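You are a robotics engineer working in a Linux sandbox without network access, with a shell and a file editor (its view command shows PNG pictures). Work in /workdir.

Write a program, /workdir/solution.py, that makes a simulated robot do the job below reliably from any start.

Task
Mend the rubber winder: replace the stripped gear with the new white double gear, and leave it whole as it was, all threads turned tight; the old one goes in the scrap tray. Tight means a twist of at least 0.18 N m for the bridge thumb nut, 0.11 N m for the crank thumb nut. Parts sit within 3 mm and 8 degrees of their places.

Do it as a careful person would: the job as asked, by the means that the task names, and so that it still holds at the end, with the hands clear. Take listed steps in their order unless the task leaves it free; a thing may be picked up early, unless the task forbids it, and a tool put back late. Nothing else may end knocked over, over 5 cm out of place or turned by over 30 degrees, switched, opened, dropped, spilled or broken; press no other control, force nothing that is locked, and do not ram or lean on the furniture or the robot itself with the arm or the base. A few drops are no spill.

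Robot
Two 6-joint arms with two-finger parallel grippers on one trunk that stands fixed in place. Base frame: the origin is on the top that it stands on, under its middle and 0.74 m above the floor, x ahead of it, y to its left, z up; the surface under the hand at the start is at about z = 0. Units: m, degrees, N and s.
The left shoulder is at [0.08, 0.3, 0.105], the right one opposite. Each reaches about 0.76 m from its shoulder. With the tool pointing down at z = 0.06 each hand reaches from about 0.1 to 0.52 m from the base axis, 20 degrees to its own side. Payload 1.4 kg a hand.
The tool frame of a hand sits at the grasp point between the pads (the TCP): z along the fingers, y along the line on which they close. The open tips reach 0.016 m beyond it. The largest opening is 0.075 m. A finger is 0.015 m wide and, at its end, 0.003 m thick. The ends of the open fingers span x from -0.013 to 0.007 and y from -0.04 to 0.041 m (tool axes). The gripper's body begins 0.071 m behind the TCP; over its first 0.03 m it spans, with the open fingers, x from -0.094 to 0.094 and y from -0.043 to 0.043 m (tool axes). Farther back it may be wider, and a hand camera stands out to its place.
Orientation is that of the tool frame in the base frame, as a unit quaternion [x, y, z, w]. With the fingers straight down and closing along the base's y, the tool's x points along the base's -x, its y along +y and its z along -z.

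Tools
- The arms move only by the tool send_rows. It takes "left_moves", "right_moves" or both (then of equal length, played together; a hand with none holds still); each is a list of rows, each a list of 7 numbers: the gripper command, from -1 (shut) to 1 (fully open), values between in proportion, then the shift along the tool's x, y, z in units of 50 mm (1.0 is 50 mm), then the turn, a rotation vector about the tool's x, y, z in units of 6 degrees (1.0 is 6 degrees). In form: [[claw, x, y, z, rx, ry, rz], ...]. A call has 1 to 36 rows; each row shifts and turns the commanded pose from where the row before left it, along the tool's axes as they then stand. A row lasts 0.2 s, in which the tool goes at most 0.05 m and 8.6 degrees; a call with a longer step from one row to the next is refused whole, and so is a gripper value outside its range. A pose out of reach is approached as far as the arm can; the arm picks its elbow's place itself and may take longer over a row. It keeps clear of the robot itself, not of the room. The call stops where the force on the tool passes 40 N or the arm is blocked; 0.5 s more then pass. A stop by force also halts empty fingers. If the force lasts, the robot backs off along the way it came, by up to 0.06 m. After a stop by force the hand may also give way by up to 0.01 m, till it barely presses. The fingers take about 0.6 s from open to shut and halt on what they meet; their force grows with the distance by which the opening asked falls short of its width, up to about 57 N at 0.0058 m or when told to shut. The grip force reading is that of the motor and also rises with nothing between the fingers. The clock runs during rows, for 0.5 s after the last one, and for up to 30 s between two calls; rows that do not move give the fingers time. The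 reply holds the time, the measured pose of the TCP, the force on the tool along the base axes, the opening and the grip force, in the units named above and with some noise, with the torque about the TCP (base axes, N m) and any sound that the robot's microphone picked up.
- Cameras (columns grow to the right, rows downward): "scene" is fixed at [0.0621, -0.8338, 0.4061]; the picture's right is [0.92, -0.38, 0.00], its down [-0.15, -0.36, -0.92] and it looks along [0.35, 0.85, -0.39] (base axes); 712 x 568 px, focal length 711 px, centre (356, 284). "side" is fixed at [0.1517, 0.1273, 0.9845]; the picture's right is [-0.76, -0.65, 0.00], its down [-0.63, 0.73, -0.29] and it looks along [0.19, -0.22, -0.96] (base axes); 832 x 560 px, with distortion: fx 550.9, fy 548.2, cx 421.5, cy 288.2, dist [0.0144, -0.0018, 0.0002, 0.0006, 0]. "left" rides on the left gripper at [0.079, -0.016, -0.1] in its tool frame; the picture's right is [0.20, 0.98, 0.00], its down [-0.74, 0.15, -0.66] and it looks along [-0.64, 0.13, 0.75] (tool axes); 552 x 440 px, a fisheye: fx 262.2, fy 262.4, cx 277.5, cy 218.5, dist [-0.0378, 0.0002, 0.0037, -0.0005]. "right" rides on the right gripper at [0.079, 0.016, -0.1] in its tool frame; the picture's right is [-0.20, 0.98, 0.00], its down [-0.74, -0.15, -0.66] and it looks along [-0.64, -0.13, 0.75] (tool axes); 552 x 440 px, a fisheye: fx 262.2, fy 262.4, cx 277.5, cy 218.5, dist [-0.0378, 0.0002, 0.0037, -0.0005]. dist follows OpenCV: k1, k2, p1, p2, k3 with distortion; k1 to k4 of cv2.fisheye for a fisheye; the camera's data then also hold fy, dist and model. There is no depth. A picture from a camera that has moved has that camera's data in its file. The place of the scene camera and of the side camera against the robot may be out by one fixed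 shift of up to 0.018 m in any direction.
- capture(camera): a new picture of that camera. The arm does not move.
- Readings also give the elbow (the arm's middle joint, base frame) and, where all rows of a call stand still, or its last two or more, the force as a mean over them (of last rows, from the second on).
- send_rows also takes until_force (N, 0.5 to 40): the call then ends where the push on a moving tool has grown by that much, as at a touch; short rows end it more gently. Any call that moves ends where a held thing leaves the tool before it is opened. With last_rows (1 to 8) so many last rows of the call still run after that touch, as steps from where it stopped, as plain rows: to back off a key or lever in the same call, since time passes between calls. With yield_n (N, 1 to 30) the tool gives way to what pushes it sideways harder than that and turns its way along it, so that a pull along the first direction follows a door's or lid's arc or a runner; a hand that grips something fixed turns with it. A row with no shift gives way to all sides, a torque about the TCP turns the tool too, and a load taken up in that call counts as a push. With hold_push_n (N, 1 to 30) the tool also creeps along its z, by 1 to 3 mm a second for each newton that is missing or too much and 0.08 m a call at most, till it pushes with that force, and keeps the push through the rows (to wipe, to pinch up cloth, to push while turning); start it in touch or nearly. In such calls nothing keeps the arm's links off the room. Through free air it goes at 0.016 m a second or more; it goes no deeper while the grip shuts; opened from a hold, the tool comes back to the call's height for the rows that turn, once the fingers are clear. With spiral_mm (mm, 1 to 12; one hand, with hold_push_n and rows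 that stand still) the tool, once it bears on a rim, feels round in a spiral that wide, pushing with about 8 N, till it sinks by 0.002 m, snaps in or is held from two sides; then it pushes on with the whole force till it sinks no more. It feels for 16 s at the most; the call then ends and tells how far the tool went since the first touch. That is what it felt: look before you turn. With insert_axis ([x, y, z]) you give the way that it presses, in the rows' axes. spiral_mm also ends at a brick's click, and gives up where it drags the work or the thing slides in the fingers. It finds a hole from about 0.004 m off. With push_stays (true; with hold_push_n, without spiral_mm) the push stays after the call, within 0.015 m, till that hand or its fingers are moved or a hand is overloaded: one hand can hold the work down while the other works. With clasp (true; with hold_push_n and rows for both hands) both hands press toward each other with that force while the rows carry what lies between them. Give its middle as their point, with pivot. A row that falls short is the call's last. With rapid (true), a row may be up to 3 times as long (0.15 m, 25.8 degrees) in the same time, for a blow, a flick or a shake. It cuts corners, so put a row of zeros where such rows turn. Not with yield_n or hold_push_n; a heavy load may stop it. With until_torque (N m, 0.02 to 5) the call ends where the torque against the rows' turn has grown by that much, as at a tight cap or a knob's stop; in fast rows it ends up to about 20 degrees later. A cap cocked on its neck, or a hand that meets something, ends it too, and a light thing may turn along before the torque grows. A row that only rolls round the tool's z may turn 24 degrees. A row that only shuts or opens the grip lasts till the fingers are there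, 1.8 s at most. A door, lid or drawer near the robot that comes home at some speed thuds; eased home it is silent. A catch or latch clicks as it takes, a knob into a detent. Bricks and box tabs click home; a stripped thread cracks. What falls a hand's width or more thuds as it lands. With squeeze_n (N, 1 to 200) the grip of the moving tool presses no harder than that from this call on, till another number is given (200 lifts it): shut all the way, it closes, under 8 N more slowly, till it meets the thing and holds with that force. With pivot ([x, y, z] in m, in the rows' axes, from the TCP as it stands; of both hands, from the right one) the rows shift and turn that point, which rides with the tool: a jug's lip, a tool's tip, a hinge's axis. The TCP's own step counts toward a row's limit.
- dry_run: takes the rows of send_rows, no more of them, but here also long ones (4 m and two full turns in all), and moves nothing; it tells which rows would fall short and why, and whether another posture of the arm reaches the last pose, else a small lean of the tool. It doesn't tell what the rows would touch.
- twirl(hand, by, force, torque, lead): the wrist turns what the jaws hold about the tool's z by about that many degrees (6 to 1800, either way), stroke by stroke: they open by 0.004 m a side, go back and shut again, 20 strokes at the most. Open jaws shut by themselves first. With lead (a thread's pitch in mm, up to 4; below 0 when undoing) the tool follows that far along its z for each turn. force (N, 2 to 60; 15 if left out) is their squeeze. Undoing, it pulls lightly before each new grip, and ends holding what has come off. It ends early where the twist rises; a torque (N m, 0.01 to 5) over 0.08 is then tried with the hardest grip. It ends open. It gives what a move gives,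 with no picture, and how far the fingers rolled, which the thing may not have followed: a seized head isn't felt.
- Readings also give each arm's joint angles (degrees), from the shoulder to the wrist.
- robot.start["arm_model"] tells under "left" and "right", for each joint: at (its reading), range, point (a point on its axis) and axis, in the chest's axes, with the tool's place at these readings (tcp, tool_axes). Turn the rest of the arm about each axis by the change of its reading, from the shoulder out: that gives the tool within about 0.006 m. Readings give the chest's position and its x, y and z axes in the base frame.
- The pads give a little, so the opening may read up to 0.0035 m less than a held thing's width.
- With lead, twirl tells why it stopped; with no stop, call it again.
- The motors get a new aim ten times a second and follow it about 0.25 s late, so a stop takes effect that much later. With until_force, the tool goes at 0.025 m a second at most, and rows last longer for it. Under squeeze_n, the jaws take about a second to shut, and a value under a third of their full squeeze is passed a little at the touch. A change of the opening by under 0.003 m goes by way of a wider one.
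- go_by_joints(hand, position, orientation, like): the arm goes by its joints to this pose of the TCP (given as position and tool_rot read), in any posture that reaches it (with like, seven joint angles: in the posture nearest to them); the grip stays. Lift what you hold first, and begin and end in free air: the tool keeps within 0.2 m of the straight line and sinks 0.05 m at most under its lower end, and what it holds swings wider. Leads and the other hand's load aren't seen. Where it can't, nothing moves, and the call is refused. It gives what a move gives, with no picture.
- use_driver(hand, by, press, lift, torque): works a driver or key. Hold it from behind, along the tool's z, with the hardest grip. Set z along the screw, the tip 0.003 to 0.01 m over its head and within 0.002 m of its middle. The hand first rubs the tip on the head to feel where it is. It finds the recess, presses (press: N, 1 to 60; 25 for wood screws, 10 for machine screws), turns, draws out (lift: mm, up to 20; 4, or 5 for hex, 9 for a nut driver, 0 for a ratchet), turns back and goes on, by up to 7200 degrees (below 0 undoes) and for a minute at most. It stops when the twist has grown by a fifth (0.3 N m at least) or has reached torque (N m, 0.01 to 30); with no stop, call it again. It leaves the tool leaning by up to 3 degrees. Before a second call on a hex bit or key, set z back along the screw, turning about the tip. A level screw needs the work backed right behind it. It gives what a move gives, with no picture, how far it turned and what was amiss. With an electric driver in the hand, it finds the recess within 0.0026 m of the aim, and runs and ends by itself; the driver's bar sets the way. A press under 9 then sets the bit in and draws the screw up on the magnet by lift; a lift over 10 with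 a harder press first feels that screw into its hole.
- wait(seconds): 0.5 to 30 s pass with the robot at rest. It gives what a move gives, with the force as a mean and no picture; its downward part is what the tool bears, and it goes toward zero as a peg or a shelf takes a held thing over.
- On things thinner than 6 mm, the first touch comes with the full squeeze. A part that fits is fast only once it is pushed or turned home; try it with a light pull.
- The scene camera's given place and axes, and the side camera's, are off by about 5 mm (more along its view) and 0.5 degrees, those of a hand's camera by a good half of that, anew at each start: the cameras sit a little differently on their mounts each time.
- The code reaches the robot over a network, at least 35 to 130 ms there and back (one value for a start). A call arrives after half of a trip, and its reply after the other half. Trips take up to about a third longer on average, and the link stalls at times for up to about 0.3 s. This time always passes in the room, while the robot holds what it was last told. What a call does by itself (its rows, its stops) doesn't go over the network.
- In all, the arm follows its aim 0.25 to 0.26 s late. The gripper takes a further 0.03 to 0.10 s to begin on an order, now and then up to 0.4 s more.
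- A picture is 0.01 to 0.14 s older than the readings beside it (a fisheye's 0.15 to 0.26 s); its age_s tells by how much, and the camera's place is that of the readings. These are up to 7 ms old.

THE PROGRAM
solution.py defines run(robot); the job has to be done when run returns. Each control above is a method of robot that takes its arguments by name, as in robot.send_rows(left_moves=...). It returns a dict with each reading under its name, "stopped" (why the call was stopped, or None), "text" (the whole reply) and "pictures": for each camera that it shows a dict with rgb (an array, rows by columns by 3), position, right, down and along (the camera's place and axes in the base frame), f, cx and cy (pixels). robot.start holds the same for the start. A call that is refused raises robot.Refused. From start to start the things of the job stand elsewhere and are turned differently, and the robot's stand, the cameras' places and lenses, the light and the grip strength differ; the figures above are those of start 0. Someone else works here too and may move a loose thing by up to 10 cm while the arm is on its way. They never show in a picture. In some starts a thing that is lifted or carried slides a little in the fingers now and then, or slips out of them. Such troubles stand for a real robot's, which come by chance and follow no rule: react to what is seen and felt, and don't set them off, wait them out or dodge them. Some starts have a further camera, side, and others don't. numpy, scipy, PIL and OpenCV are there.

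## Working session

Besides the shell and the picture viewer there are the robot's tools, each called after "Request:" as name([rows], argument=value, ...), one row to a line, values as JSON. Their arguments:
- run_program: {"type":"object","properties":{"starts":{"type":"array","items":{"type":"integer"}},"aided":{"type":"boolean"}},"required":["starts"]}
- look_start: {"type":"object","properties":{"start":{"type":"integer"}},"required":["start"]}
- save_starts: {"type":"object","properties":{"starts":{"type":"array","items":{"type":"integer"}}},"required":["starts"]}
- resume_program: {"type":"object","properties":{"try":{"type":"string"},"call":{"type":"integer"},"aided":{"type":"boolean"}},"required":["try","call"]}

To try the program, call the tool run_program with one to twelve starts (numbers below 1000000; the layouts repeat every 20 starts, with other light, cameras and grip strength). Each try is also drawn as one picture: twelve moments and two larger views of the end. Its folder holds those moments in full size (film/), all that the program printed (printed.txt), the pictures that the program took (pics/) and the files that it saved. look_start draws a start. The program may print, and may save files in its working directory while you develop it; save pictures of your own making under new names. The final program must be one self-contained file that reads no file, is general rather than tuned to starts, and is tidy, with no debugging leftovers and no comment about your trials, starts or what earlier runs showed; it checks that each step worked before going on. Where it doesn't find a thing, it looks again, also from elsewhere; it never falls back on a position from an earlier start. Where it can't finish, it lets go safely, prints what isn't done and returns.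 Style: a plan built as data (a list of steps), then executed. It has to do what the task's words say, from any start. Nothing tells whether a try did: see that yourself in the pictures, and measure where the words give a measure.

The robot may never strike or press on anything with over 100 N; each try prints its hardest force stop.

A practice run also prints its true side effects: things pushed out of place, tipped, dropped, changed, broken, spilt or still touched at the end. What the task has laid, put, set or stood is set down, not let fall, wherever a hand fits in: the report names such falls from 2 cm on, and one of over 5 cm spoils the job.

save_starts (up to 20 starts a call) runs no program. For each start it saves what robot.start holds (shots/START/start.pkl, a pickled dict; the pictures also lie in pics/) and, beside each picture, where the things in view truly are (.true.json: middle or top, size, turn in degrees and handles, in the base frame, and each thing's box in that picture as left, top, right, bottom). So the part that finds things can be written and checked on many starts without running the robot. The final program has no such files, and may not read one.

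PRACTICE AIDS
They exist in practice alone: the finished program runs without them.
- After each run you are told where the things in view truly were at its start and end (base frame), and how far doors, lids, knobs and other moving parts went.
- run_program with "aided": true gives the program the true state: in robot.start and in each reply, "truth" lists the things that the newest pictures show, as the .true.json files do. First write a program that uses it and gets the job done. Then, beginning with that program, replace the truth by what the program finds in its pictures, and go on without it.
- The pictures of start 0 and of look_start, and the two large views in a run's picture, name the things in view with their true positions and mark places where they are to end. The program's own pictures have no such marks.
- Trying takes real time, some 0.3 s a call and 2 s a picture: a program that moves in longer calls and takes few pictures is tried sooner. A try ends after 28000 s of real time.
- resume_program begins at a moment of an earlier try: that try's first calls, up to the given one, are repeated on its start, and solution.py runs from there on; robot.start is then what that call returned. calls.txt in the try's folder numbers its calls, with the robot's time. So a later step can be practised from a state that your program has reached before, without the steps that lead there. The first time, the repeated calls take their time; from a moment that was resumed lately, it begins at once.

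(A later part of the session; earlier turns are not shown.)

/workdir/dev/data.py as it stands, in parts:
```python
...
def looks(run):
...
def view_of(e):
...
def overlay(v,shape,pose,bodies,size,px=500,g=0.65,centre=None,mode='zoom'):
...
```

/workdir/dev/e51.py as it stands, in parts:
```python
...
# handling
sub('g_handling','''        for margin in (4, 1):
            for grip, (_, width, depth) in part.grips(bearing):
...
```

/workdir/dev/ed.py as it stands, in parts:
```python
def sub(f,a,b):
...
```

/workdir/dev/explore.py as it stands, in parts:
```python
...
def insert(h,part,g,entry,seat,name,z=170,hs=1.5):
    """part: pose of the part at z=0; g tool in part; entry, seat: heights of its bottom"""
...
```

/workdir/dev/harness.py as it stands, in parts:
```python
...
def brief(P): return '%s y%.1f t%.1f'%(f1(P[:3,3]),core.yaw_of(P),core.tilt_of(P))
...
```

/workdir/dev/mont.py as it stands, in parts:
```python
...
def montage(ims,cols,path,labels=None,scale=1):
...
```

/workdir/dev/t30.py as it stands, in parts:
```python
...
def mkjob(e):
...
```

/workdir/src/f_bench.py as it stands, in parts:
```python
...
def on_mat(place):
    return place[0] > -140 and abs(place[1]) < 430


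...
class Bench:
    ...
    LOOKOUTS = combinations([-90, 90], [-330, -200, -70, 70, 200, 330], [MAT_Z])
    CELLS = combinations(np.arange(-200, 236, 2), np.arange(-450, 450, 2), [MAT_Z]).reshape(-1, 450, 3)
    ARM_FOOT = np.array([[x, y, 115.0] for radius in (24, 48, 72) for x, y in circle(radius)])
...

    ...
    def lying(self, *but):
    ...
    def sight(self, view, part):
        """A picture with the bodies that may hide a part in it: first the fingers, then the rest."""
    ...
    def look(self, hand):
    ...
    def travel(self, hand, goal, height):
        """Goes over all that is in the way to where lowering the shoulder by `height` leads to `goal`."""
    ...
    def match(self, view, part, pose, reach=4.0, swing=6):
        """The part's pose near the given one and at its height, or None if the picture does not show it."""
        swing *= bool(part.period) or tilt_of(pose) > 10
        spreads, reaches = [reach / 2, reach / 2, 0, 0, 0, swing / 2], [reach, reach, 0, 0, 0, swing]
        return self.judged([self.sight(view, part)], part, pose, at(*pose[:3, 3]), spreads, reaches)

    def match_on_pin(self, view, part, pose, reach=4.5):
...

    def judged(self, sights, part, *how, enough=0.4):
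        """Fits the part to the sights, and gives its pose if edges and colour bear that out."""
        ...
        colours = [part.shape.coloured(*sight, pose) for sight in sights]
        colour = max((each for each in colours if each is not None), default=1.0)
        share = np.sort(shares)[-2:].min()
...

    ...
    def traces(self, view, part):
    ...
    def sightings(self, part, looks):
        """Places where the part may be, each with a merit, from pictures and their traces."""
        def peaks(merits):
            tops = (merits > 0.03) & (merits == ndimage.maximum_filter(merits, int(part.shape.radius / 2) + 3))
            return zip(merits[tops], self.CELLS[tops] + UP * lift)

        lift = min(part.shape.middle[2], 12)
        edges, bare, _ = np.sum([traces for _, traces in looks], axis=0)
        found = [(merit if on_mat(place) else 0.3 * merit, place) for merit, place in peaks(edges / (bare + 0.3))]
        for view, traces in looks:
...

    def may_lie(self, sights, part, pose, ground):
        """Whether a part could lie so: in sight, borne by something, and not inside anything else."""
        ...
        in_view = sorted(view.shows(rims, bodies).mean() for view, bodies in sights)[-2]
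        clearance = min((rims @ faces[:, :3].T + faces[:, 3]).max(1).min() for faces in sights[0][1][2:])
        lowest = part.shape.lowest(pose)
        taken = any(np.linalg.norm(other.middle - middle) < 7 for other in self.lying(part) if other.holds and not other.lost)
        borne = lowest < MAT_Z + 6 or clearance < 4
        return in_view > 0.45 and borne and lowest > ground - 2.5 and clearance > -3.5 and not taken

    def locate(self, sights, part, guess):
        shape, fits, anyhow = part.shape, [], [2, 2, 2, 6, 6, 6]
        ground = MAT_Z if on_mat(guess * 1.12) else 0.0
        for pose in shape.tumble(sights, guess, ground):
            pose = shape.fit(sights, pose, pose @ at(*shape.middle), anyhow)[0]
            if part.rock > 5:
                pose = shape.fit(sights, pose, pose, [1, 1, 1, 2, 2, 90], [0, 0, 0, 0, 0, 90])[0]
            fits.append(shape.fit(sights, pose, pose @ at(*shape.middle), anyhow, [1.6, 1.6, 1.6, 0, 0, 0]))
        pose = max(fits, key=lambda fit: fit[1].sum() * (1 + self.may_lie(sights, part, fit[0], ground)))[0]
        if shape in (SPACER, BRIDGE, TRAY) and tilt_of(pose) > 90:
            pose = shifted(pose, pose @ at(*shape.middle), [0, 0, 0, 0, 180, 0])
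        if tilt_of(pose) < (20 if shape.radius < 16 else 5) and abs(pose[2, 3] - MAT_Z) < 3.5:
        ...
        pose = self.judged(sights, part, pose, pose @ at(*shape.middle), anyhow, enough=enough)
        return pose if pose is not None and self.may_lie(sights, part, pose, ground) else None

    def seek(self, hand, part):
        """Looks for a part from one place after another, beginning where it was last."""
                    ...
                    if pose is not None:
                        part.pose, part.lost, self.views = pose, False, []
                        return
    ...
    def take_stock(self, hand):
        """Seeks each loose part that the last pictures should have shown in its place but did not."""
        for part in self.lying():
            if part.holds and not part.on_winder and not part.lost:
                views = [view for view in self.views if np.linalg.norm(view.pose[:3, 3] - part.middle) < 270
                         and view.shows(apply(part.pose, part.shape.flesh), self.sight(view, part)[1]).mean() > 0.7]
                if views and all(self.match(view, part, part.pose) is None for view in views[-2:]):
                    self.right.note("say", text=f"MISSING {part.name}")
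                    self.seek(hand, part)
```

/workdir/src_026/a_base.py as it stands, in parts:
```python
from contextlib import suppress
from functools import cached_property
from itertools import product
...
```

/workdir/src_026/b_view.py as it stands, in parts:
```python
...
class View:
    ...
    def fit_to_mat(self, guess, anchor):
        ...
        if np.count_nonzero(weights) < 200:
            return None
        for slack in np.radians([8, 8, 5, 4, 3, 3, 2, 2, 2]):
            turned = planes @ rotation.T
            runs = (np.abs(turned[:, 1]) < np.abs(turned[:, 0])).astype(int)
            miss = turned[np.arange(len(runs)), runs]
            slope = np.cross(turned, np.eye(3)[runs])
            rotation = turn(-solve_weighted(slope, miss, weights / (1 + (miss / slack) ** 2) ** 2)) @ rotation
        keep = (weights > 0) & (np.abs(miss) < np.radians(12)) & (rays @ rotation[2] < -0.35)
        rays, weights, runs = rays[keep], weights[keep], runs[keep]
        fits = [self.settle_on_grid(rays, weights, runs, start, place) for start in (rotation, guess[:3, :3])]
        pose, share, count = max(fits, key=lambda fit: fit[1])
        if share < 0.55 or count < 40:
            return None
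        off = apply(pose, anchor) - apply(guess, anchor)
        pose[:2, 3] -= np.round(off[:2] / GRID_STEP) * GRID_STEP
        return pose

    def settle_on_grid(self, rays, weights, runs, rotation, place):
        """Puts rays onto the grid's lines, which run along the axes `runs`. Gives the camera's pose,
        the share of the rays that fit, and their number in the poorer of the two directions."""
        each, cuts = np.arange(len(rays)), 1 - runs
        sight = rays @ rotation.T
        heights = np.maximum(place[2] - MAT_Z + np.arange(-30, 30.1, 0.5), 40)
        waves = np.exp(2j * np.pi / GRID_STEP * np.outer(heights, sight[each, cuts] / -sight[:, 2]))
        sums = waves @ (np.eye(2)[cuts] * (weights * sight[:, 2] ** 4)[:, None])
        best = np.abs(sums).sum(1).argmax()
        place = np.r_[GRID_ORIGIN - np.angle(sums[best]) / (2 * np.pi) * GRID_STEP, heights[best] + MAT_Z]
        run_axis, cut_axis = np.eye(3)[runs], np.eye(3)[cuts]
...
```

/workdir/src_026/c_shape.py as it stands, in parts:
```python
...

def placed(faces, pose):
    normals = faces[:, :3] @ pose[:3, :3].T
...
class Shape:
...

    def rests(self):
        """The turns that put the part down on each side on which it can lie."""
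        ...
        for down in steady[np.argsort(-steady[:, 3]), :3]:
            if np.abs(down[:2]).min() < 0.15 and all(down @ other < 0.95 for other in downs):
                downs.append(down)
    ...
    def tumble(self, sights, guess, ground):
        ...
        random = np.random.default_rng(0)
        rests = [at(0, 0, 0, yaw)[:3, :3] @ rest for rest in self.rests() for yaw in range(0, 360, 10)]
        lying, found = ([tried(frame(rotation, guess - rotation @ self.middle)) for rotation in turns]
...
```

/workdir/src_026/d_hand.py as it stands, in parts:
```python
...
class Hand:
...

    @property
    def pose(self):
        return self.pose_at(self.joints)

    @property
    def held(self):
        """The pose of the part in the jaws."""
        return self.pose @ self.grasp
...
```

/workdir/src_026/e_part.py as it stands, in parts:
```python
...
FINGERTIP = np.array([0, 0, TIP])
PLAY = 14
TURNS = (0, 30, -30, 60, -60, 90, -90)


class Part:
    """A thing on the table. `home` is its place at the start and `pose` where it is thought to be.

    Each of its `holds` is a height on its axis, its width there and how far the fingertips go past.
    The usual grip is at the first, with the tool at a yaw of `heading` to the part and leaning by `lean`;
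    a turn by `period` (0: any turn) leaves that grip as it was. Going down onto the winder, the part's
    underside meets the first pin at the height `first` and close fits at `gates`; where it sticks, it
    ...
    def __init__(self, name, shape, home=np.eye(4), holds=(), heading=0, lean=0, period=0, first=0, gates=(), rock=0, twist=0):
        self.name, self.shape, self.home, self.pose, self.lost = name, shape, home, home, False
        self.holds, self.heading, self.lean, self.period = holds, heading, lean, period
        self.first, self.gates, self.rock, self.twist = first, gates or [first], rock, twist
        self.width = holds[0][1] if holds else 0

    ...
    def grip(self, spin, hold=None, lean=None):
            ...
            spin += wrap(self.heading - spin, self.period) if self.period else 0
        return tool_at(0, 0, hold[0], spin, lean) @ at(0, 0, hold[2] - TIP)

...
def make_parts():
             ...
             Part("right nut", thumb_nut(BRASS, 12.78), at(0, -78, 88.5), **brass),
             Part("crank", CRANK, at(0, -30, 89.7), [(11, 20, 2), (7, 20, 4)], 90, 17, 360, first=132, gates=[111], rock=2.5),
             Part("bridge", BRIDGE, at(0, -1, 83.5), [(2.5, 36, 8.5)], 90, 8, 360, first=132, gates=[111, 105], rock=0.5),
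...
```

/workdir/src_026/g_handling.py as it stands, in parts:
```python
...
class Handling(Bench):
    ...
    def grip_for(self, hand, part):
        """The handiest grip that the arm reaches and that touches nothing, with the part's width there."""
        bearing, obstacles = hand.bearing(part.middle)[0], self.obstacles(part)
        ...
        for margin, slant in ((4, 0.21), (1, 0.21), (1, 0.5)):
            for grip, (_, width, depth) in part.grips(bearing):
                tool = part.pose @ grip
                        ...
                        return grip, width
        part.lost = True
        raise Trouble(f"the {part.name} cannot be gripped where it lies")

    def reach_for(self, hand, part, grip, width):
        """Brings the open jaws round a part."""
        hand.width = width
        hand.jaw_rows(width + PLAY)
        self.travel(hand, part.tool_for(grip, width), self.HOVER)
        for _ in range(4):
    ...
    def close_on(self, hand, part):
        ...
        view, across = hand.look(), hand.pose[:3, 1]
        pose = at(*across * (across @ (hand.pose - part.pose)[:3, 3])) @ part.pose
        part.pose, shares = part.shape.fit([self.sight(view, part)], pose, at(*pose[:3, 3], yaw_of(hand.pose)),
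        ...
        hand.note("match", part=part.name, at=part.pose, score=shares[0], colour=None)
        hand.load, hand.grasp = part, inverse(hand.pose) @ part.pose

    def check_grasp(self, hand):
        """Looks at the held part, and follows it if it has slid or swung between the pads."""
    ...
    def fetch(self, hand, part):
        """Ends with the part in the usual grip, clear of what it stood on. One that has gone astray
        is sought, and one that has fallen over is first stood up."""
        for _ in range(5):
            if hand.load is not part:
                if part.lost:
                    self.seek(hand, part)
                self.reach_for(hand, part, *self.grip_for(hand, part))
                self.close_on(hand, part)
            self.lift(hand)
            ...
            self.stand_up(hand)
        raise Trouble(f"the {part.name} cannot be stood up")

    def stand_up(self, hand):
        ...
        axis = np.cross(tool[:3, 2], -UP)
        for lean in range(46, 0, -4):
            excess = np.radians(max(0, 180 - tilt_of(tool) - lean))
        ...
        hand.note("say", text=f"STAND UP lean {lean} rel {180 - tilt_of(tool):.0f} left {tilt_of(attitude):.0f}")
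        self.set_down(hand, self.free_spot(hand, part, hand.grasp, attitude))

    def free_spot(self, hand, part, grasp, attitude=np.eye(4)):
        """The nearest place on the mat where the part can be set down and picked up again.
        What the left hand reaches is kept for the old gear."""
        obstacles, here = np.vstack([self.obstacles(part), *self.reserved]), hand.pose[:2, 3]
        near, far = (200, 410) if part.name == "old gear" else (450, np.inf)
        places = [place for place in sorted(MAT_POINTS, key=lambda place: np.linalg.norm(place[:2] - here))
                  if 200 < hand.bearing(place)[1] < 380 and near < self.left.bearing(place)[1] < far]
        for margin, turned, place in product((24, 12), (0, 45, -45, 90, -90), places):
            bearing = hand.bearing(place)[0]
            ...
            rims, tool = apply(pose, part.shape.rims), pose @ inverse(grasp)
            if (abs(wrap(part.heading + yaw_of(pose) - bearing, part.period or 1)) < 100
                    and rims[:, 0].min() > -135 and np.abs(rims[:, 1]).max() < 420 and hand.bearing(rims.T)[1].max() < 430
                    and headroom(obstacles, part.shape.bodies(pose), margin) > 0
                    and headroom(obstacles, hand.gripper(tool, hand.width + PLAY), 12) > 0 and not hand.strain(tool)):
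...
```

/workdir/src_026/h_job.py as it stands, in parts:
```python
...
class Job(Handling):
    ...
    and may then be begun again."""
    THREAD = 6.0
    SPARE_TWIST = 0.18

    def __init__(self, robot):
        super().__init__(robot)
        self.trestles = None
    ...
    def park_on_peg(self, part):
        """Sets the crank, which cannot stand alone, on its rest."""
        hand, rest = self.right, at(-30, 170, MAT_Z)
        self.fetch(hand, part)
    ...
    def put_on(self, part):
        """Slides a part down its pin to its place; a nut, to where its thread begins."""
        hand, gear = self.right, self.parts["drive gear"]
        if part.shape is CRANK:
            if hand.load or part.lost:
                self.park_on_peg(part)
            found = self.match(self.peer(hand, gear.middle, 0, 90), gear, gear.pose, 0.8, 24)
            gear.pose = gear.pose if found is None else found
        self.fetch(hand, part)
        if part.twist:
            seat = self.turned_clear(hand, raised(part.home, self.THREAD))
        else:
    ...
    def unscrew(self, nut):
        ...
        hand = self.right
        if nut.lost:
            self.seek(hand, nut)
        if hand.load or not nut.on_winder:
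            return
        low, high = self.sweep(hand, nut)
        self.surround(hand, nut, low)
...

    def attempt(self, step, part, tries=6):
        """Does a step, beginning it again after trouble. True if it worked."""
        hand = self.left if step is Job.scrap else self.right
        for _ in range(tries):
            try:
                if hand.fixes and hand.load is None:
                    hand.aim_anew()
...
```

```bash
cd /workdir; cat dev/data.py dev/t52.py dev/t54.py dev/ed.py; head -c 1200 dev/t53.py; echo; head -c 900 dev/t51.py
```

```text
from harness import *
from core import *
from mont import montage
import json
def looks(run):
    d=glob.glob('/workdir/runs/%s'%(run if run.endswith('/') else run+'*'))[0]
    L=[e for e in pickle.load(open(d+'/log.pkl','rb')) if e['kind']=='look']
    fs=sorted(glob.glob(d+'/pics/*_right.json')+glob.glob(d+'/pics/*_left.json'),key=lambda f:int(f.split('/')[-1].split('_')[0]))
    js=[json.load(open(f)) for f in fs]; i=0
    for e in L:
        for k in range(i,len(fs)):
            if np.allclose(js[k]['position'],e['pic']['position'],atol=1e-6): e['file']=fs[k][:-5]+'.png'; i=k+1; break
    return L
def view_of(e):
    v=View(dict(e['pic'],rgb=cv2.imread(e['file'])[...,::-1])); v.pose=e['fit'] if e['fit'] is not None else e['pose']@e['mount']
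    v.tool=v.pose@inverse(e['mount']); v.opening=e['opening']; v.fingers=fingers(v.tool,v.opening); v.placed=e['fit'] is not None; return v
def rectify(v,centre,size,px,mode='top'):
    """ortho picture of plane z through centre (x up, y left), or a pinhole zoom (mode 'zoom')"""
    g=(np.arange(px)+.5)/px*size-size/2; a,b=np.meshgrid(g,g); c=np.array(centre,float)
    if mode=='top': ex,ey=np.array([0,-1.,0]),np.array([-1.,0,0])
    else:
        d=c-v.pose[:3,3]; d/=np.linalg.norm(d); ex=np.cross(d,UP); ex/=np.linalg.norm(ex); ey=np.cross(d,ex)
    P=c+a[...,None]*ex+b[...,None]*ey
    im=cv2.remap(v.rgb,v.project(P).astype(np.float32),None,cv2.INTER_CUBIC)
    def to(Q):
        o=v.pose[:3,3]; n=np.cross(ex,ey); t=((c-o)@n)/((Q-o)@n); H=o+(Q-o)*t[:,None]-c
        return (np.c_[H@ex,H@ey]+size/2)/size*px-.5
    return np.clip(im,0,255).astype(np.uint8),to
def gamma(im,g=0.65): return (255*(im/255.)**g).astype(np.uint8)
def ticks(im,size,step=5):
    px=im.shape[0]; im=np.ascontiguousarray(im)
    for k in np.arange(-(size//2//step),size//2//step+1):
        p=int(round((k*step+size/2)/size*px)); l=8 if k%2==0 else 4
        cv2.line(im,(p,px//2-l//2),(p,px//2+l//2),(0,255,255),1); cv2.line(im,(px//2-l//2,p),(px//2+l//2,p),(0,255,255),1)
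    return im
def overlay(v,shape,pose,bodies,size,px=500,g=0.65,centre=None,mode='zoom'):
    c=apply(pose,shape.middle) if centre is None else apply(pose,centre)
    im,to=rectify(v,c,size,px,mode); im=np.ascontiguousarray(gamma(im,g))
    P,_=shape.edges(v,bodies,pose)
    for p in to(apply(pose,P)): cv2.circle(im,(int(p[0]*4),int(p[1]*4)),4,(0,255,0),-1,cv2.LINE_AA,2)
    return im
FLAT=np.diag([3,3,0,0,0,0.1])[[0,1,5]]
ALL=np.diag([3,3,3,.1,.1,.1])
def six(P): return np.r_[P[:3,3],np.degrees(turn_vector(P[:3,:3]))]
from t30 import *
# dataset of inspections: run, looks, part, judged pose, truth
D=[]
for d in sorted(glob.glob('/workdir/runs/02[0-4]_start*')):
    if not os.path.exists(d+'/log.pkl'): continue
    L=pickle.load(open(d+'/log.pkl','rb'))
    ins=[i for i,e in enumerate(L) if e['kind']=='say' and e['text'].startswith('INSPECT')]
    if not ins: continue
    K={e['n']:e for e in looks(os.path.basename(d)+'/')}
    fr=[q for x in L if x['kind']=='look' and x.get('truth') for q in x['truth'] if q['name']=='winder frame'][:1]
    if not fr: continue
    w0=-np.array([round(fr[0]['centre'][0]*200)/200,round(fr[0]['centre'][1]*200)/200,0])*1e3
    for i in ins:
        name=L[i]['text'][8:].split(' [')[0]; E=[]; m=None
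        for e in L[i+1:]:
            if e['kind']=='look': E.append(K[e['n']])
            if e['kind']=='match' and e['part']==name and len(E)==3: m=e; break
            if len(E)>3: break
        if m is None or 'poses' not in E[-1]: continue
        T=[np.array(t['centre'])*1e3+w0 for e in E for t in e['truth'] or [] if t['name']==TN[name] and 'centre' in t]
        mid=apply(m['at'],make_parts()[name].shape.middle)
        off=min([np.linalg.norm(t-mid) for t in T],default=999)
        D.append(dict(run=os.path.basename(d),n=m['n'],name=name,E=E,pose=m['at'],score=m['score'],colour=m['colour'],off=off,T=T))
pickle.dump(D,open('insp.pkl','wb')); print(len(D),sum(d['off']<6 for d in D),sum(d['off']>15 for d in D))
from t30 import *
D=pickle.load(open('insp.pkl','rb')); bad=0
for d in D:
    job=mkjob(d['E'][-1]); part=job.parts[d['name']]; part.lost=True; txt=[]
    job.right.note=staticmethod(lambda kind,**k: txt.append(k.get('text')))
    sights=[job.sight(view_of(e),part) for e in d['E'] if e['fit'] is not None]
    ok=job.may_lie(sights,part,d['pose'],MAT_Z if on_mat(apply(d['pose'],part.shape.middle)*1.12) else 0)
    if d['off']<8 and not ok or d['off']>15 and ok and d['score']>0.36: print('%4.0f'%d['off'],d['run'],d['n'],d['name'],'s%.2f'%d['score'],brief(d['pose']),ok,txt[-1])
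def sub(f,a,b):
    if not f.endswith('.py'): f+='.py'
    s=open('/workdir/src/'+f).read(); assert s.count(a)==1,(f,s.count(a),a); open('/workdir/src/'+f,'w').write(s.replace(a,b))
from t30 import *
D=pickle.load(open('insp.pkl','rb')); out=[]
for d in D:
    job=mkjob(d['E'][-1]); part=job.parts[d['name']]; part.lost=True; sh=part.shape; pose=d['pose']; F=[]
    for e in d['E']:
        if e['fit'] is None: continue
        v=view_of(e); _,bodies=job.sight(v,part)
        known=np.zeros(v.rgb.shape[:2],np.uint8)
        for o in [x for x in job.lying() if not x.lost]+[Part('mat',MAT)]:
            P=apply(o.pose,o.shape.edges(*job.sight(v,o),o.pose)[0]); known[tuple(np.round(v.project(P)).astype(int).T[::-1])]=1
        known=cv2.dilate(known,np.ones((3,3)))
        pts,ways=sh.edges(v,bodies,pose); n_all=len(sh.edges(v,[],pose)[0])
        if len(pts)<5: F.append([0,0,0,0]); continue
        px,nr=v.normals(apply(pose,pts),ways@pose[:3,:3].T); miss,w=v.nearest_edges(px,nr,1.2)
        hit=np.minimum(1,4*w)*(np.abs(miss)<0.7); hit2=np.minimum(1,2*w)*(np.abs(miss)<0.7); fresh=v.sample(known,px[None])[0]==0
        F.append([hit.mean(),len(pts)/max(n_all,1),(hit*fresh).sum()/(fresh.sum()+0.15*n_all),(hit2*fresh).sum()/(fresh.sum()+0.15*n_all)])
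    F=np.array(F); rims=apply(pose,sh.rims)
    ground=MAT_Z if on_mat(apply(pose,sh.middle)) else 0
    depth=min((r
from harness import *
import re
tot=0;runs=0
for d in sorted(glob.glob('/workdir/runs/0[12][0-9]_start*')):
    if int(os.path.basename(d)[:3])<17 or not os.path.exists(d+'/log.pkl'): continue
    lines=open(d+'/events.txt').read().split('\n'); runs+=1
    L=None
    for i,l in enumerate(lines):
        if 'slipped out' in l and not any('TEST DROP' in x for x in lines[max(0,i-3):i]):
            n=int(l.split()[0]); name=re.search('the (.*) has',l).group(1)
            L=L or pickle.load(open(d+'/log.pkl','rb'))
            e=[e for e in L if e['n']<=n and e['kind']=='send' and e['load']][-1]
            held=e['pose']@e['grasp']
            t=[x for x in L if x['n']>n and x['kind']=='look' and x.get('truth')]
            fr=[q for x in L if x['kind']=='look' and x.get('truth') for q in x['truth'] if q['name']=='winder frame'][:1]
            if fr: W0[0]=-np.array([*fr[0]['centre'][:2],
```

```bash
cd /workdir; cp -r src src_027; cat > dev/e53.py <<'E'
from ed import sub
# holds
sub('a_base','from contextlib import suppress\n','from collections import namedtuple\nfrom contextlib import suppress\n')
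sub('e_part','''TURNS = (0, 30, -30, 60, -60, 90, -90)

''','''TURNS = (0, 30, -30, 60, -60, 90, -90)

# Where the jaws can take a part: at which height, how wide it is there, how far the fingertips
# go past that point, and how far it lies off the part's axis.
Hold = namedtuple("Hold", "height width depth y", defaults=[0.0])

''')
sub('e_part','''    Each of its `holds` is a height on its axis, its width there and how far the fingertips go past.
    The usual grip is at the first, with the tool at a yaw of `heading` to the part and leaning by `lean`;
''','''    The usual grip is at the first of its `holds`, with the tool at a yaw of `heading` and leaning by `lean`;
''')
sub('e_part','self.holds, self.heading, self.lean, self.period = holds, heading','self.holds, self.heading, self.lean, self.period = [Hold(*hold) for hold in holds], heading')
sub('e_part','self.width = holds[0][1] if holds else 0','self.width = self.holds[0].width if holds else 0')
sub('e_part','tool_at(0, 0, hold[0], spin, lean) @ at(0, 0, hold[2] - TIP)','tool_at(0, hold.y, hold.height, spin, lean) @ at(0, 0, hold.depth - TIP)')
sub('e_part','[(11, 20, 2), (7, 20, 4)], 90, 17, 360, first=132, gates=[111], rock=2.5),','[(11, 20, 2), (7, 20, 4), (41, 15, 4, 50.5)],\n                  90, 17, 360, first=132, gates=[111], rock=2.5),')
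sub('g_handling','for grip, (_, width, depth) in part.grips(bearing):','for grip, (_, width, depth, _) in part.grips(bearing):')
# finding
sub('f_bench','return place[0] > -140 and abs(place[1]) < 430','return -140 < place[0] < 220 and abs(place[1]) < 430')
sub('f_bench','np.arange(-200, 236, 2), np.arange(-450, 450, 2), [MAT_Z]).reshape(-1, 450, 3)','np.arange(-220, 300, 2), np.arange(-490, 490, 2), [MAT_Z]).reshape(-1, 490, 3)')
sub('f_bench','''        """Places where the part may be, each with a merit, from pictures and their traces."""
        def peaks(merits):
            tops = (merits > 0.03) & (merits == ndimage.maximum_filter(merits, int(part.shape.radius / 2) + 3))
            return zip(merits[tops], self.CELLS[tops] + UP * lift)
''','''        """Places where the part may be, each with a merit, from pictures and their traces.
        Traces that go on to both sides, as those of a long edge do, count little."""
        def peaks(merits):
            tops = (merits > 0.03) & (merits == ndimage.maximum_filter(merits, int(part.shape.radius / 2) + 3))
            rings = np.argwhere(tops)[:, None] + circle(part.shape.radius + 4)
            beside = np.minimum(*np.hsplit(ndimage.map_coordinates(merits, np.moveaxis(rings, -1, 0), order=1), 2)).max(1)
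            return zip(merits[tops] - 0.9 * np.minimum(beside, merits[tops]), self.CELLS[tops] + UP * lift)
''')
sub('f_bench','''        """The part's pose near the given one and at its height, or None if the picture does not show it."""
        swing *= bool(part.period) or tilt_of(pose) > 10
''','''        """The part's pose near the given one and at its height, or None if the picture does not show it.
        A part that has tipped over may show only its shaded side."""
        tipped = tilt_of(pose) > 10
        swing *= bool(part.period) or tipped
''')
sub('f_bench','pose, at(*pose[:3, 3]), spreads, reaches)','pose, at(*pose[:3, 3]), spreads, reaches,\n                           enough=0.33 if tipped else 0.4, shaded=tipped)')
sub('f_bench','def judged(self, sights, part, *how, enough=0.4):','def judged(self, sights, part, *how, enough=0.4, shaded=False):')
sub('f_bench','colour = max((each for each in colours if each is not None), default=1.0)','colour = max((each for each in colours if each is not None and not shaded), default=1.0)')
sub('f_bench','''        borne = lowest < MAT_Z + 6 or clearance < 4
''','''        steady = part.shape.radius > 16 or any(abs(tilt_of(rest) - tilt_of(pose)) < 14 for rest in part.shape.rests)
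        borne = lowest < ground + 6 and steady or clearance < 4
''')
sub('f_bench','''        shape, fits, anyhow = part.shape, [], [2, 2, 2, 6, 6, 6]
        ground = MAT_Z if on_mat(guess * 1.12) else 0.0
        for pose in shape.tumble(sights, guess, ground):
            pose = shape.fit(sights, pose, pose @ at(*shape.middle), anyhow)[0]
            if part.rock > 5:
                pose = shape.fit(sights, pose, pose, [1, 1, 1, 2, 2, 90], [0, 0, 0, 0, 0, 90])[0]
            fits.append(shape.fit(sights, pose, pose @ at(*shape.middle), anyhow, [1.6, 1.6, 1.6, 0, 0, 0]))
        pose = max(fits, key=lambda fit: fit[1].sum() * (1 + self.may_lie(sights, part, fit[0], ground)))[0]
''','''        """The pose of a part that lies anyhow near `guess`, or None."""
        def refined(pose):
            pose = shape.fit(sights, pose, pose @ at(*shape.middle), anyhow)[0]
            if part.rock > 5:
                pose = shape.fit(sights, pose, pose, [1, 1, 1, 2, 2, 90], [0, 0, 0, 0, 0, 90])[0]
            pose, shares = shape.fit(sights, pose, pose @ at(*shape.middle), anyhow, [1.6, 1.6, 1.6, 0, 0, 0])
            return shares.sum() * (1 + self.may_lie(sights, part, pose)), pose

        def best(fits):
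            return max(fits, key=lambda fit: fit[0])

        shape, anyhow = part.shape, [2, 2, 2, 6, 6, 6]
        poses = shape.tumble(sights, guess, MAT_Z * on_mat(guess * 1.12))
        if part.first and np.linalg.norm(guess - part.seat[:3, 3]) < shape.radius + 25:
            poses.append(part.seat)
        fit = best(map(refined, poses))
        pose = best([fit, refined(shape.flipped(fit[1]))])[1]
''')
sub('f_bench','pose = shifted(pose, pose @ at(*shape.middle), [0, 0, 0, 0, 180, 0])','pose = shape.flipped(pose)')
sub('f_bench','''    def may_lie(self, sights, part, pose, ground):''','''    def may_lie(self, sights, part, pose):''')
sub('f_bench','''        lowest = part.shape.lowest(pose)
''','''        lowest, ground = part.shape.lowest(pose), MAT_Z * on_mat(middle)
''')
sub('f_bench','lowest > ground - 2.5 and','lowest > MAT_Z * on_mat(middle * 1.12) - 2.5 and')
sub('f_bench','self.may_lie(sights, part, pose, ground) else None','self.may_lie(sights, part, pose) else None')
sub('c_shape','''    def rests(self):''','''    def flipped(self, pose):
        """The pose turned upside down about the middle of the main piece."""
        return shifted(pose, pose @ at(*self.flesh.mean(0)), [0, 0, 0, 0, 180, 0])

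    @cached_property
    def rests(self):''')
sub('c_shape','for rest in self.rests() for','for rest in self.rests for')
sub('e_part','''    @property
    def on_winder(self):''','''    @property
    def seat(self):
        """How far down its pin the part slides: to its home, or a nut to where its thread begins."""
        return raised(self.home, THREAD * bool(self.twist))

    @property
    def on_winder(self):''')
sub('e_part','PLAY = 14\n','PLAY = 14\nTHREAD = 6.0\n')
import re
s=open('/workdir/src/h_job.py').read().replace('    THREAD = 6.0\n','').replace('raised(part.home, self.THREAD)','part.seat').replace('self.THREAD','THREAD'); open('/workdir/src/h_job.py','w').write(s)
sub('f_bench','''        """Seeks each loose part that the last pictures should have shown in its place but did not."""
        for part in self.lying():
            if part.holds and not part.on_winder and not part.lost:
                views = [view for view in self.views if np.linalg.norm(view.pose[:3, 3] - part.middle) < 270
                         and view.shows(apply(part.pose, part.shape.flesh), self.sight(view, part)[1]).mean() > 0.7]
                if views and all(self.match(view, part, part.pose) is None for view in views[-2:]):
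                    self.right.note("say", text=f"MISSING {part.name}")
                    self.seek(hand, part)
''','''        """Seeks the lost parts, then each loose part that the last pictures should have shown in its place but did not."""
        for part in sorted(self.lying(), key=lambda part: not part.lost):
            if part.holds and not part.on_winder and (part.lost or self.is_missing(part)):
                self.right.note("say", text=f"MISSING {part.name}")
                self.seek(hand, part)

    def is_missing(self, part):
        views = [view for view in self.views if np.linalg.norm(view.pose[:3, 3] - part.middle) < 270
                 and view.shows(apply(part.pose, part.shape.flesh), self.sight(view, part)[1]).mean() > 0.7]
        return views and all(self.match(view, part, part.pose) is None for view in views[-2:])
''')
sub('f_bench','part.pose, part.lost, self.views = pose, False, []','part.pose, part.lost, self.views = pose, False, self.views[-3:]')
E
cd dev; python e53.py; cat > t60.py <<'E'
from t30 import *
for k,p in make_parts().items():
    if p.holds: print(k,round(p.shape.radius),[round(tilt_of(r)) for r in p.shape.rests])
E
python t60.py; python t30.py 026_start61 319:new_gear; python t30.py 026_start64 750:left_nut 767:left_nut 797:left_nut; python t30.py 026_start68 441:spacer
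```

```text
crank nut 13 [180, 0, 50, 50, 50, 50, 90, 90, 90, 90]
left nut 15 [180, 0, 40, 40, 40, 40, 90, 90, 90, 90]
right nut 15 [180, 0, 40, 40, 40, 40, 90, 90, 90, 90]
crank 42 [90, 90, 154, 22, 85, 90]
bridge 91 [0, 180, 90, 90, 90, 90]
spacer 8 [180, 0]
drive gear 36 [124, 124, 124, 124, 24, 24, 24, 24, 0, 180]
old gear 33 [180, 0]
new gear 33 [180, 0]
    match new gear [3.5 7.5 95.7] y-8.6 t149.1 s0.67 c0.9857142857142858
319:new_gear [ 0.   10.02 71.2 ] [3.5 7.5 95.7] y-8.6 t149.1 T[359 -63 87.0] y119 t31 cpu 8.3
    match left nut [252.5 -409.8 13.6] y-150.0 t179.2 s0.79 c1.0
750:left_nut [ 234.   -396.     15.95] [252.5 -409.8 13.6] y-150.0 t179.2 T[305 -248 89.0] y41 t0 cpu 5.7
    match left nut [233.2 10.0 16.5] y177.0 t119.2 s0.47 c1.0
767:left_nut [234.   -18.    15.95] False T[305 -248 89.0] y41 t0 cpu 5.8
    match left nut [233.1 16.1 16.3] y-175.6 t120.3 s0.59 c1.0
797:left_nut [232.   -10.    15.95] False T[305 -248 89.0] y41 t0 cpu 6.1
    match spacer [-0.3 10.0 72.8] y0.3 t0.2 s0.53 c1.0
441:spacer [ 0. 10. 86.] [-0.3 10.0 72.8] y0.3 t0.2 T[355 -160 73.0] y8 t0 cpu 4.7
```

```bash
cd /workdir/dev; cat > t61.py <<'E'
from t30 import *
K=looks('026_start61/'); E=[e for e in K if e['n']<=319][-3:]; job=mkjob(E[-1]); part=job.parts['new gear']; sh=part.shape
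sights=[job.sight(view_of(e),part) for e in E]
P=job.locate(sights,part,part.middle)
Q=sh.flipped(P); Q=sh.fit(sights,Q,Q@at(*sh.middle),[2,2,2,6,6,6])[0]; Q=sh.fit(sights,Q,Q,[1,1,1,2,2,90],[0,0,0,0,0,90])[0]
ims=[]
for R in (P,Q):
    R,s=sh.fit(sights,R,R@at(*sh.middle),[2,2,2,6,6,6]); print(brief(R),s,job.may_lie(sights,part,R))
    ims+=[overlay(v,sh,R,b,100,400,0.8) for v,b in sights]
montage(ims,3,'/workdir/pics/m1.png')
print([t for t in E[-1]['truth'] if 'white' in t['name']])
E
python t61.py
```

```text
    match new gear [3.5 7.5 95.7] y-8.6 t149.1 s0.67 c0.9857142857142858
[3.5 7.5 95.7] y-8.6 t149.1 [0.72 0.67 0.57] True
[-0.1 10.0 88.5] y-61.3 t30.8 [0.77 0.67 0.61] False
[{'name': 'white double gear', 'centre': [0.359, -0.063, 0.097], 'size': [0.063, 0.063, 0.02], 'yaw': 29.0, 'tilt': 31, 'foot_top_z': [0.066, 0.128]}]
```

View /workdir/pics/m1.png

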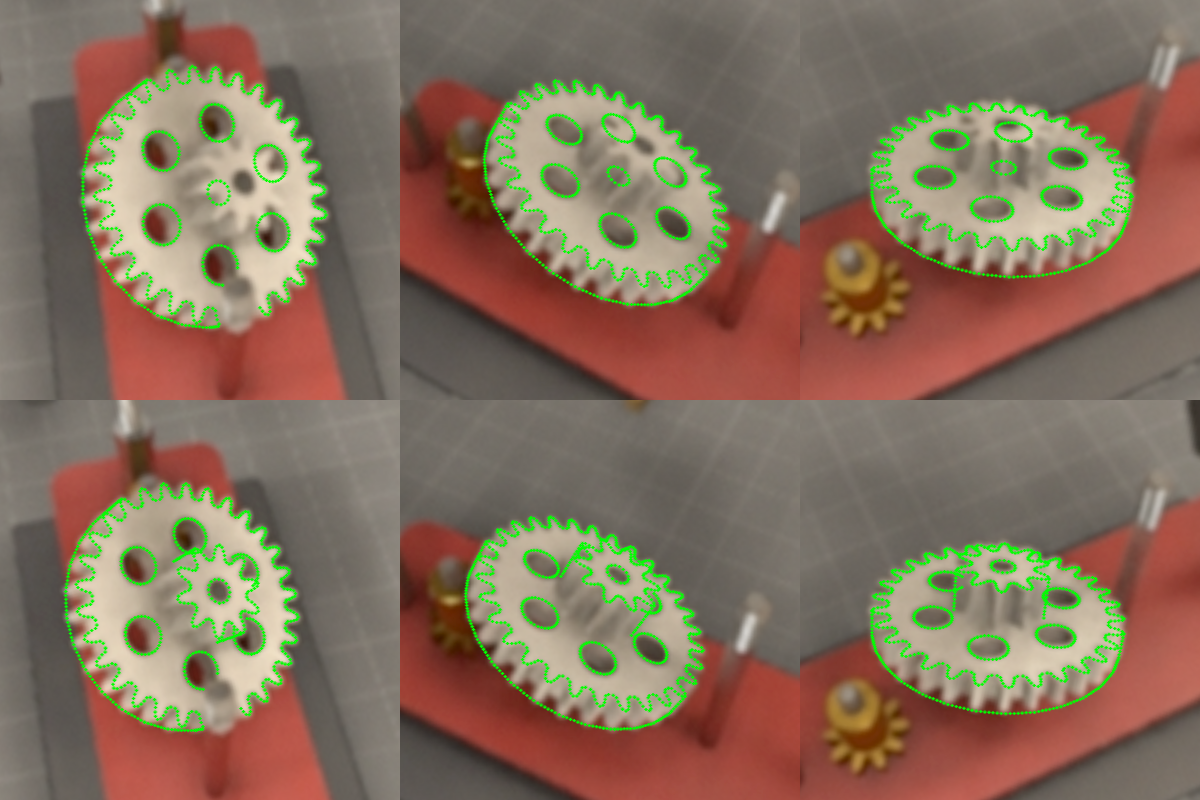

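```bash
cd /workdir; cat > dev/e54.py <<'E'
from ed import sub
sub('c_shape','''def placed(faces, pose):''','''def clearance(points, bodies):
    """How far the nearest of the points lies outside the bodies; below 0 if it lies inside."""
    return min((points @ faces[:, :3].T + faces[:, 3]).max(1).min() for faces in bodies)


def placed(faces, pose):''')
sub('c_shape','np.abs(down[:2]).min() < 0.15 and','np.abs(down[:2]).min() < 0.1 + 2 / self.radius and')
sub('f_bench','''        clearance = min((rims @ faces[:, :3].T + faces[:, 3]).max(1).min() for faces in sights[0][1][2:])
''','''        room = clearance(rims, sights[0][1][2:])
''')
sub('f_bench','''steady or clearance < 4
''','''steady or room < 4 or clearance(self.obstacles(part), part.shape.bodies(pose)) < 0
''')
sub('f_bench','and clearance > -3.5','and room > -3.5')
# handling
sub('g_handling','''        """The handiest grip that the arm reaches and that touches nothing, with the part's width there."""''',
'''        """The handiest grip that the arm reaches and that touches nothing, with the part's width there; or None."""''')
sub('g_handling','''        part.lost = True
        raise Trouble(f"the {part.name} cannot be gripped where it lies")
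''','''        return None

    def nudge(self, hand, part):
        """Pushes a part that cannot be gripped a little way with the shut jaws, to where it has most room."""
        bearing, obstacles, rims = hand.bearing(part.middle)[0], self.obstacles(part), apply(part.pose, part.shape.rims)
        ground, pushes = max(part.shape.lowest(part.pose), MAT_Z * on_mat(part.middle)), []
        for way, turned, lean in product(np.insert(circle(1), 2, 0, axis=1), (0, 90, -90), (0, 30)):
            behind = part.middle + way * (((rims - part.middle) @ way).min() - 11)
            first = tool_at(*behind[:2], 0, bearing + turned, lean) @ at(*-FINGERTIP)
            first = raised(first, ground + 2 - underside(first, 0))
            last, end = at(*way * 45) @ first, at(*way * 35) @ part.pose
            if (headroom(np.vstack([obstacles, rims]), hand.gripper(first, 0), 2) > 0 and not hand.strain(first)
                    and headroom(obstacles, hand.gripper(last, 0), 2) > 0 and not hand.strain(last)):
                room = min(20, clearance(obstacles, part.shape.bodies(end)))
                pushes.append((room + 8 * on_mat(end[:3, 3] * 1.15) - 0.02 * (abs(turned) + lean), first, last))
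        if not pushes:
            raise Trouble(f"the {part.name} cannot be reached where it lies")
        _, first, last = max(pushes, key=lambda push: push[0])
        hand.note("say", text=f"NUDGE {part.name} {first[:3, 3]} to {last[:3, 3]}")
        hand.send(hand.jaw_rows(0))
        self.travel(hand, first, self.HOVER)
        self.look(hand)
        hand.line_up(first, FINGERTIP, self.HOVER, 2, 4)
        hand.lower(first, FINGERTIP, 0)
        hand.go(last, step=4)
        hand.go(between(last, first, 0.3), step=6)
''')
sub('g_handling','''        """Brings the open jaws round a part."""
        hand.width = width
        hand.jaw_rows(width + PLAY)
''','''        """Brings the open jaws round a part, with a wide berth round the drive gear, which tips easily."""
        hand.grasp, hand.width = inverse(grip), width
        hand.jaw_rows(width + PLAY * (2 if part.shape is DRIVE_GEAR and not part.on_winder else 1))
''')
sub('g_handling','''across @ (hand.pose - part.pose)[:3, 3]))''','''across @ (hand.pose - part.pose @ inverse(hand.grasp))[:3, 3]))''')
sub('g_handling','''        hand.load, hand.grasp = part, inverse(hand.pose) @ part.pose

''','''        if shares[0] < 0.25 and tilt_of(part.pose) > 10:
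            part.lost = True
            raise Trouble(f"the {part.name} has turned over in the jaws")
        hand.load, hand.grasp = part, inverse(hand.pose) @ part.pose

''')
sub('g_handling','''        is sought, and one that has fallen over is first stood up."""
        for _ in range(5):
''','''        is sought, one that lies awkwardly is nudged, and one that has fallen over is first stood up."""
        for _ in range(6):
''')
sub('g_handling','''                self.reach_for(hand, part, *self.grip_for(hand, part))
''','''                grip = self.grip_for(hand, part)
                if grip is None:
                    part.lost = True
                    self.nudge(hand, part)
                    continue
                self.reach_for(hand, part, *grip)
''')
sub('g_handling','''cannot be stood up")''','''cannot be taken up")''')
sub('g_handling','''        for lean in range(46, 0, -4):''','''        for lean in range(58 if tilt_of(tool) < 60 else 46, 0, -4):''')
sub('g_handling','''self.free_spot(hand, part, hand.grasp, attitude))

    def free_spot(self, hand, part, grasp, attitude=np.eye(4)):
        """The nearest place on the mat where the part can be set down and picked up again.
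        What the left hand reaches is kept for the old gear."""
''','''self.free_spot(hand, part, hand.grasp, attitude))

    def free_spot(self, hand, part, grasp, attitude=None):
        """The nearest place on the mat where the part can be set down and picked up again. For parking, what
        the left hand reaches is kept for the old gear. A part that is set down in a tipped attitude gets room
        to topple, and points to the side, from where the hand can lean in again."""
''')
sub('g_handling','''        near, far = (200, 410) if part.name == "old gear" else (450, np.inf)
''','''        near, far = (0, np.inf) if attitude is not None else (200, 410) if part.name == "old gear" else (450, np.inf)
        attitude = np.eye(4) if attitude is None else attitude
        border, turns = (30, (90, -90, 45, -45, 0)) if tilt_of(attitude) > 25 else (0, (0, 45, -45, 90, -90))
''')
sub('g_handling','product((24, 12), (0, 45, -45, 90, -90), places)','product((24, 12), turns, places)')
sub('g_handling','''            if (abs(wrap(part.heading + yaw_of(pose) - bearing, part.period or 1)) < 100
                    and rims[:, 0].min() > -135 and np.abs(rims[:, 1]).max() < 420 and hand.bearing(rims.T)[1].max() < 430
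''','''            if ((border or abs(wrap(part.heading + yaw_of(pose) - bearing, part.period or 1)) < 100)
                    and rims[:, 0].min() > border - 135 and np.abs(rims[:, 1]).max() < 420 - border
                    and hand.bearing(rims.T)[1].max() < 430
''')
# job
sub('h_job','''        hand, gear = self.right, self.parts["drive gear"]
        if part.shape is CRANK:
            if hand.load or part.lost:
''','''        hand, gear = self.right, self.parts["drive gear"]
        if hand.load is None and part.is_seated:
            part.pose = raised(part.pose, min(0, (part.seat - part.pose)[2, 3]))
            return
        if part.shape is CRANK:
            if np.linalg.norm((part.pose - self.CRANK_REST)[:3, 3]) > 10 or hand.load:
''')
sub('h_job','''hand, rest = self.right, at(-30, 170, MAT_Z)''','''hand, rest = self.right, self.CRANK_REST''')
sub('h_job','''    SPARE_TWIST = 0.18
''','''    SPARE_TWIST = 0.18
    CRANK_REST = at(-30, 170, MAT_Z)
    PATIENCE = 7000.0
''')
sub('e_part','''    @property
    def middle(self):''','''    @property
    def is_seated(self):
        turned = abs(wrap(yaw_of(self.pose) - yaw_of(self.home))) * (self.period == 360)
        return self.on_winder and (self.pose - self.seat)[2, 3] < 1.5 and turned < 5

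    @property
    def middle(self):''')
sub('h_job','tries=6):','tries=10):')
sub('h_job','''        for _ in range(tries):
            try:
''','''        for count in range(tries):
            if count and hand.reply["t"] > self.PATIENCE:
                break
            try:
''')
sub('h_job','''        if nut.lost:
            self.seek(hand, nut)
        if hand.load or not nut.on_winder:
            return
''','''        if hand.load or not nut.on_winder:
            return
''')
sub('h_job','''        if nut.lost:
            self.seek(hand, nut)
        if hand.load or not nut.on_winder:
            self.put_on(nut)
''','''        if hand.load or not nut.on_winder:
            self.put_on(nut)
''')
E
cd dev; python e54.py; python t60.py; python t30.py 026_start61 319:new_gear
```

```text
crank nut 13 [180, 0, 47, 47, 47, 47, 51, 51, 51, 51, 90, 90, 90, 90, 90, 90, 90, 90]
left nut 15 [180, 0, 38, 38, 38, 38, 90, 90, 90, 90]
right nut 15 [180, 0, 38, 38, 38, 38, 90, 90, 90, 90]
crank 42 [90, 90, 154, 22, 85, 90]
bridge 91 [0, 180, 90, 90, 90, 90]
spacer 8 [180, 0, 90, 90, 90, 90]
drive gear 36 [124, 124, 124, 124, 24, 24, 24, 24, 0, 180]
old gear 33 [180, 0]
new gear 33 [180, 0]
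    match new gear [-0.1 10.0 88.5] y118.7 t30.8 s0.67 c0.9714285714285714
319:new_gear [ 0.   10.02 71.2 ] [-0.1 10.0 88.5] y118.7 t30.8 T[359 -63 87.0] y119 t31 cpu 7.7
```

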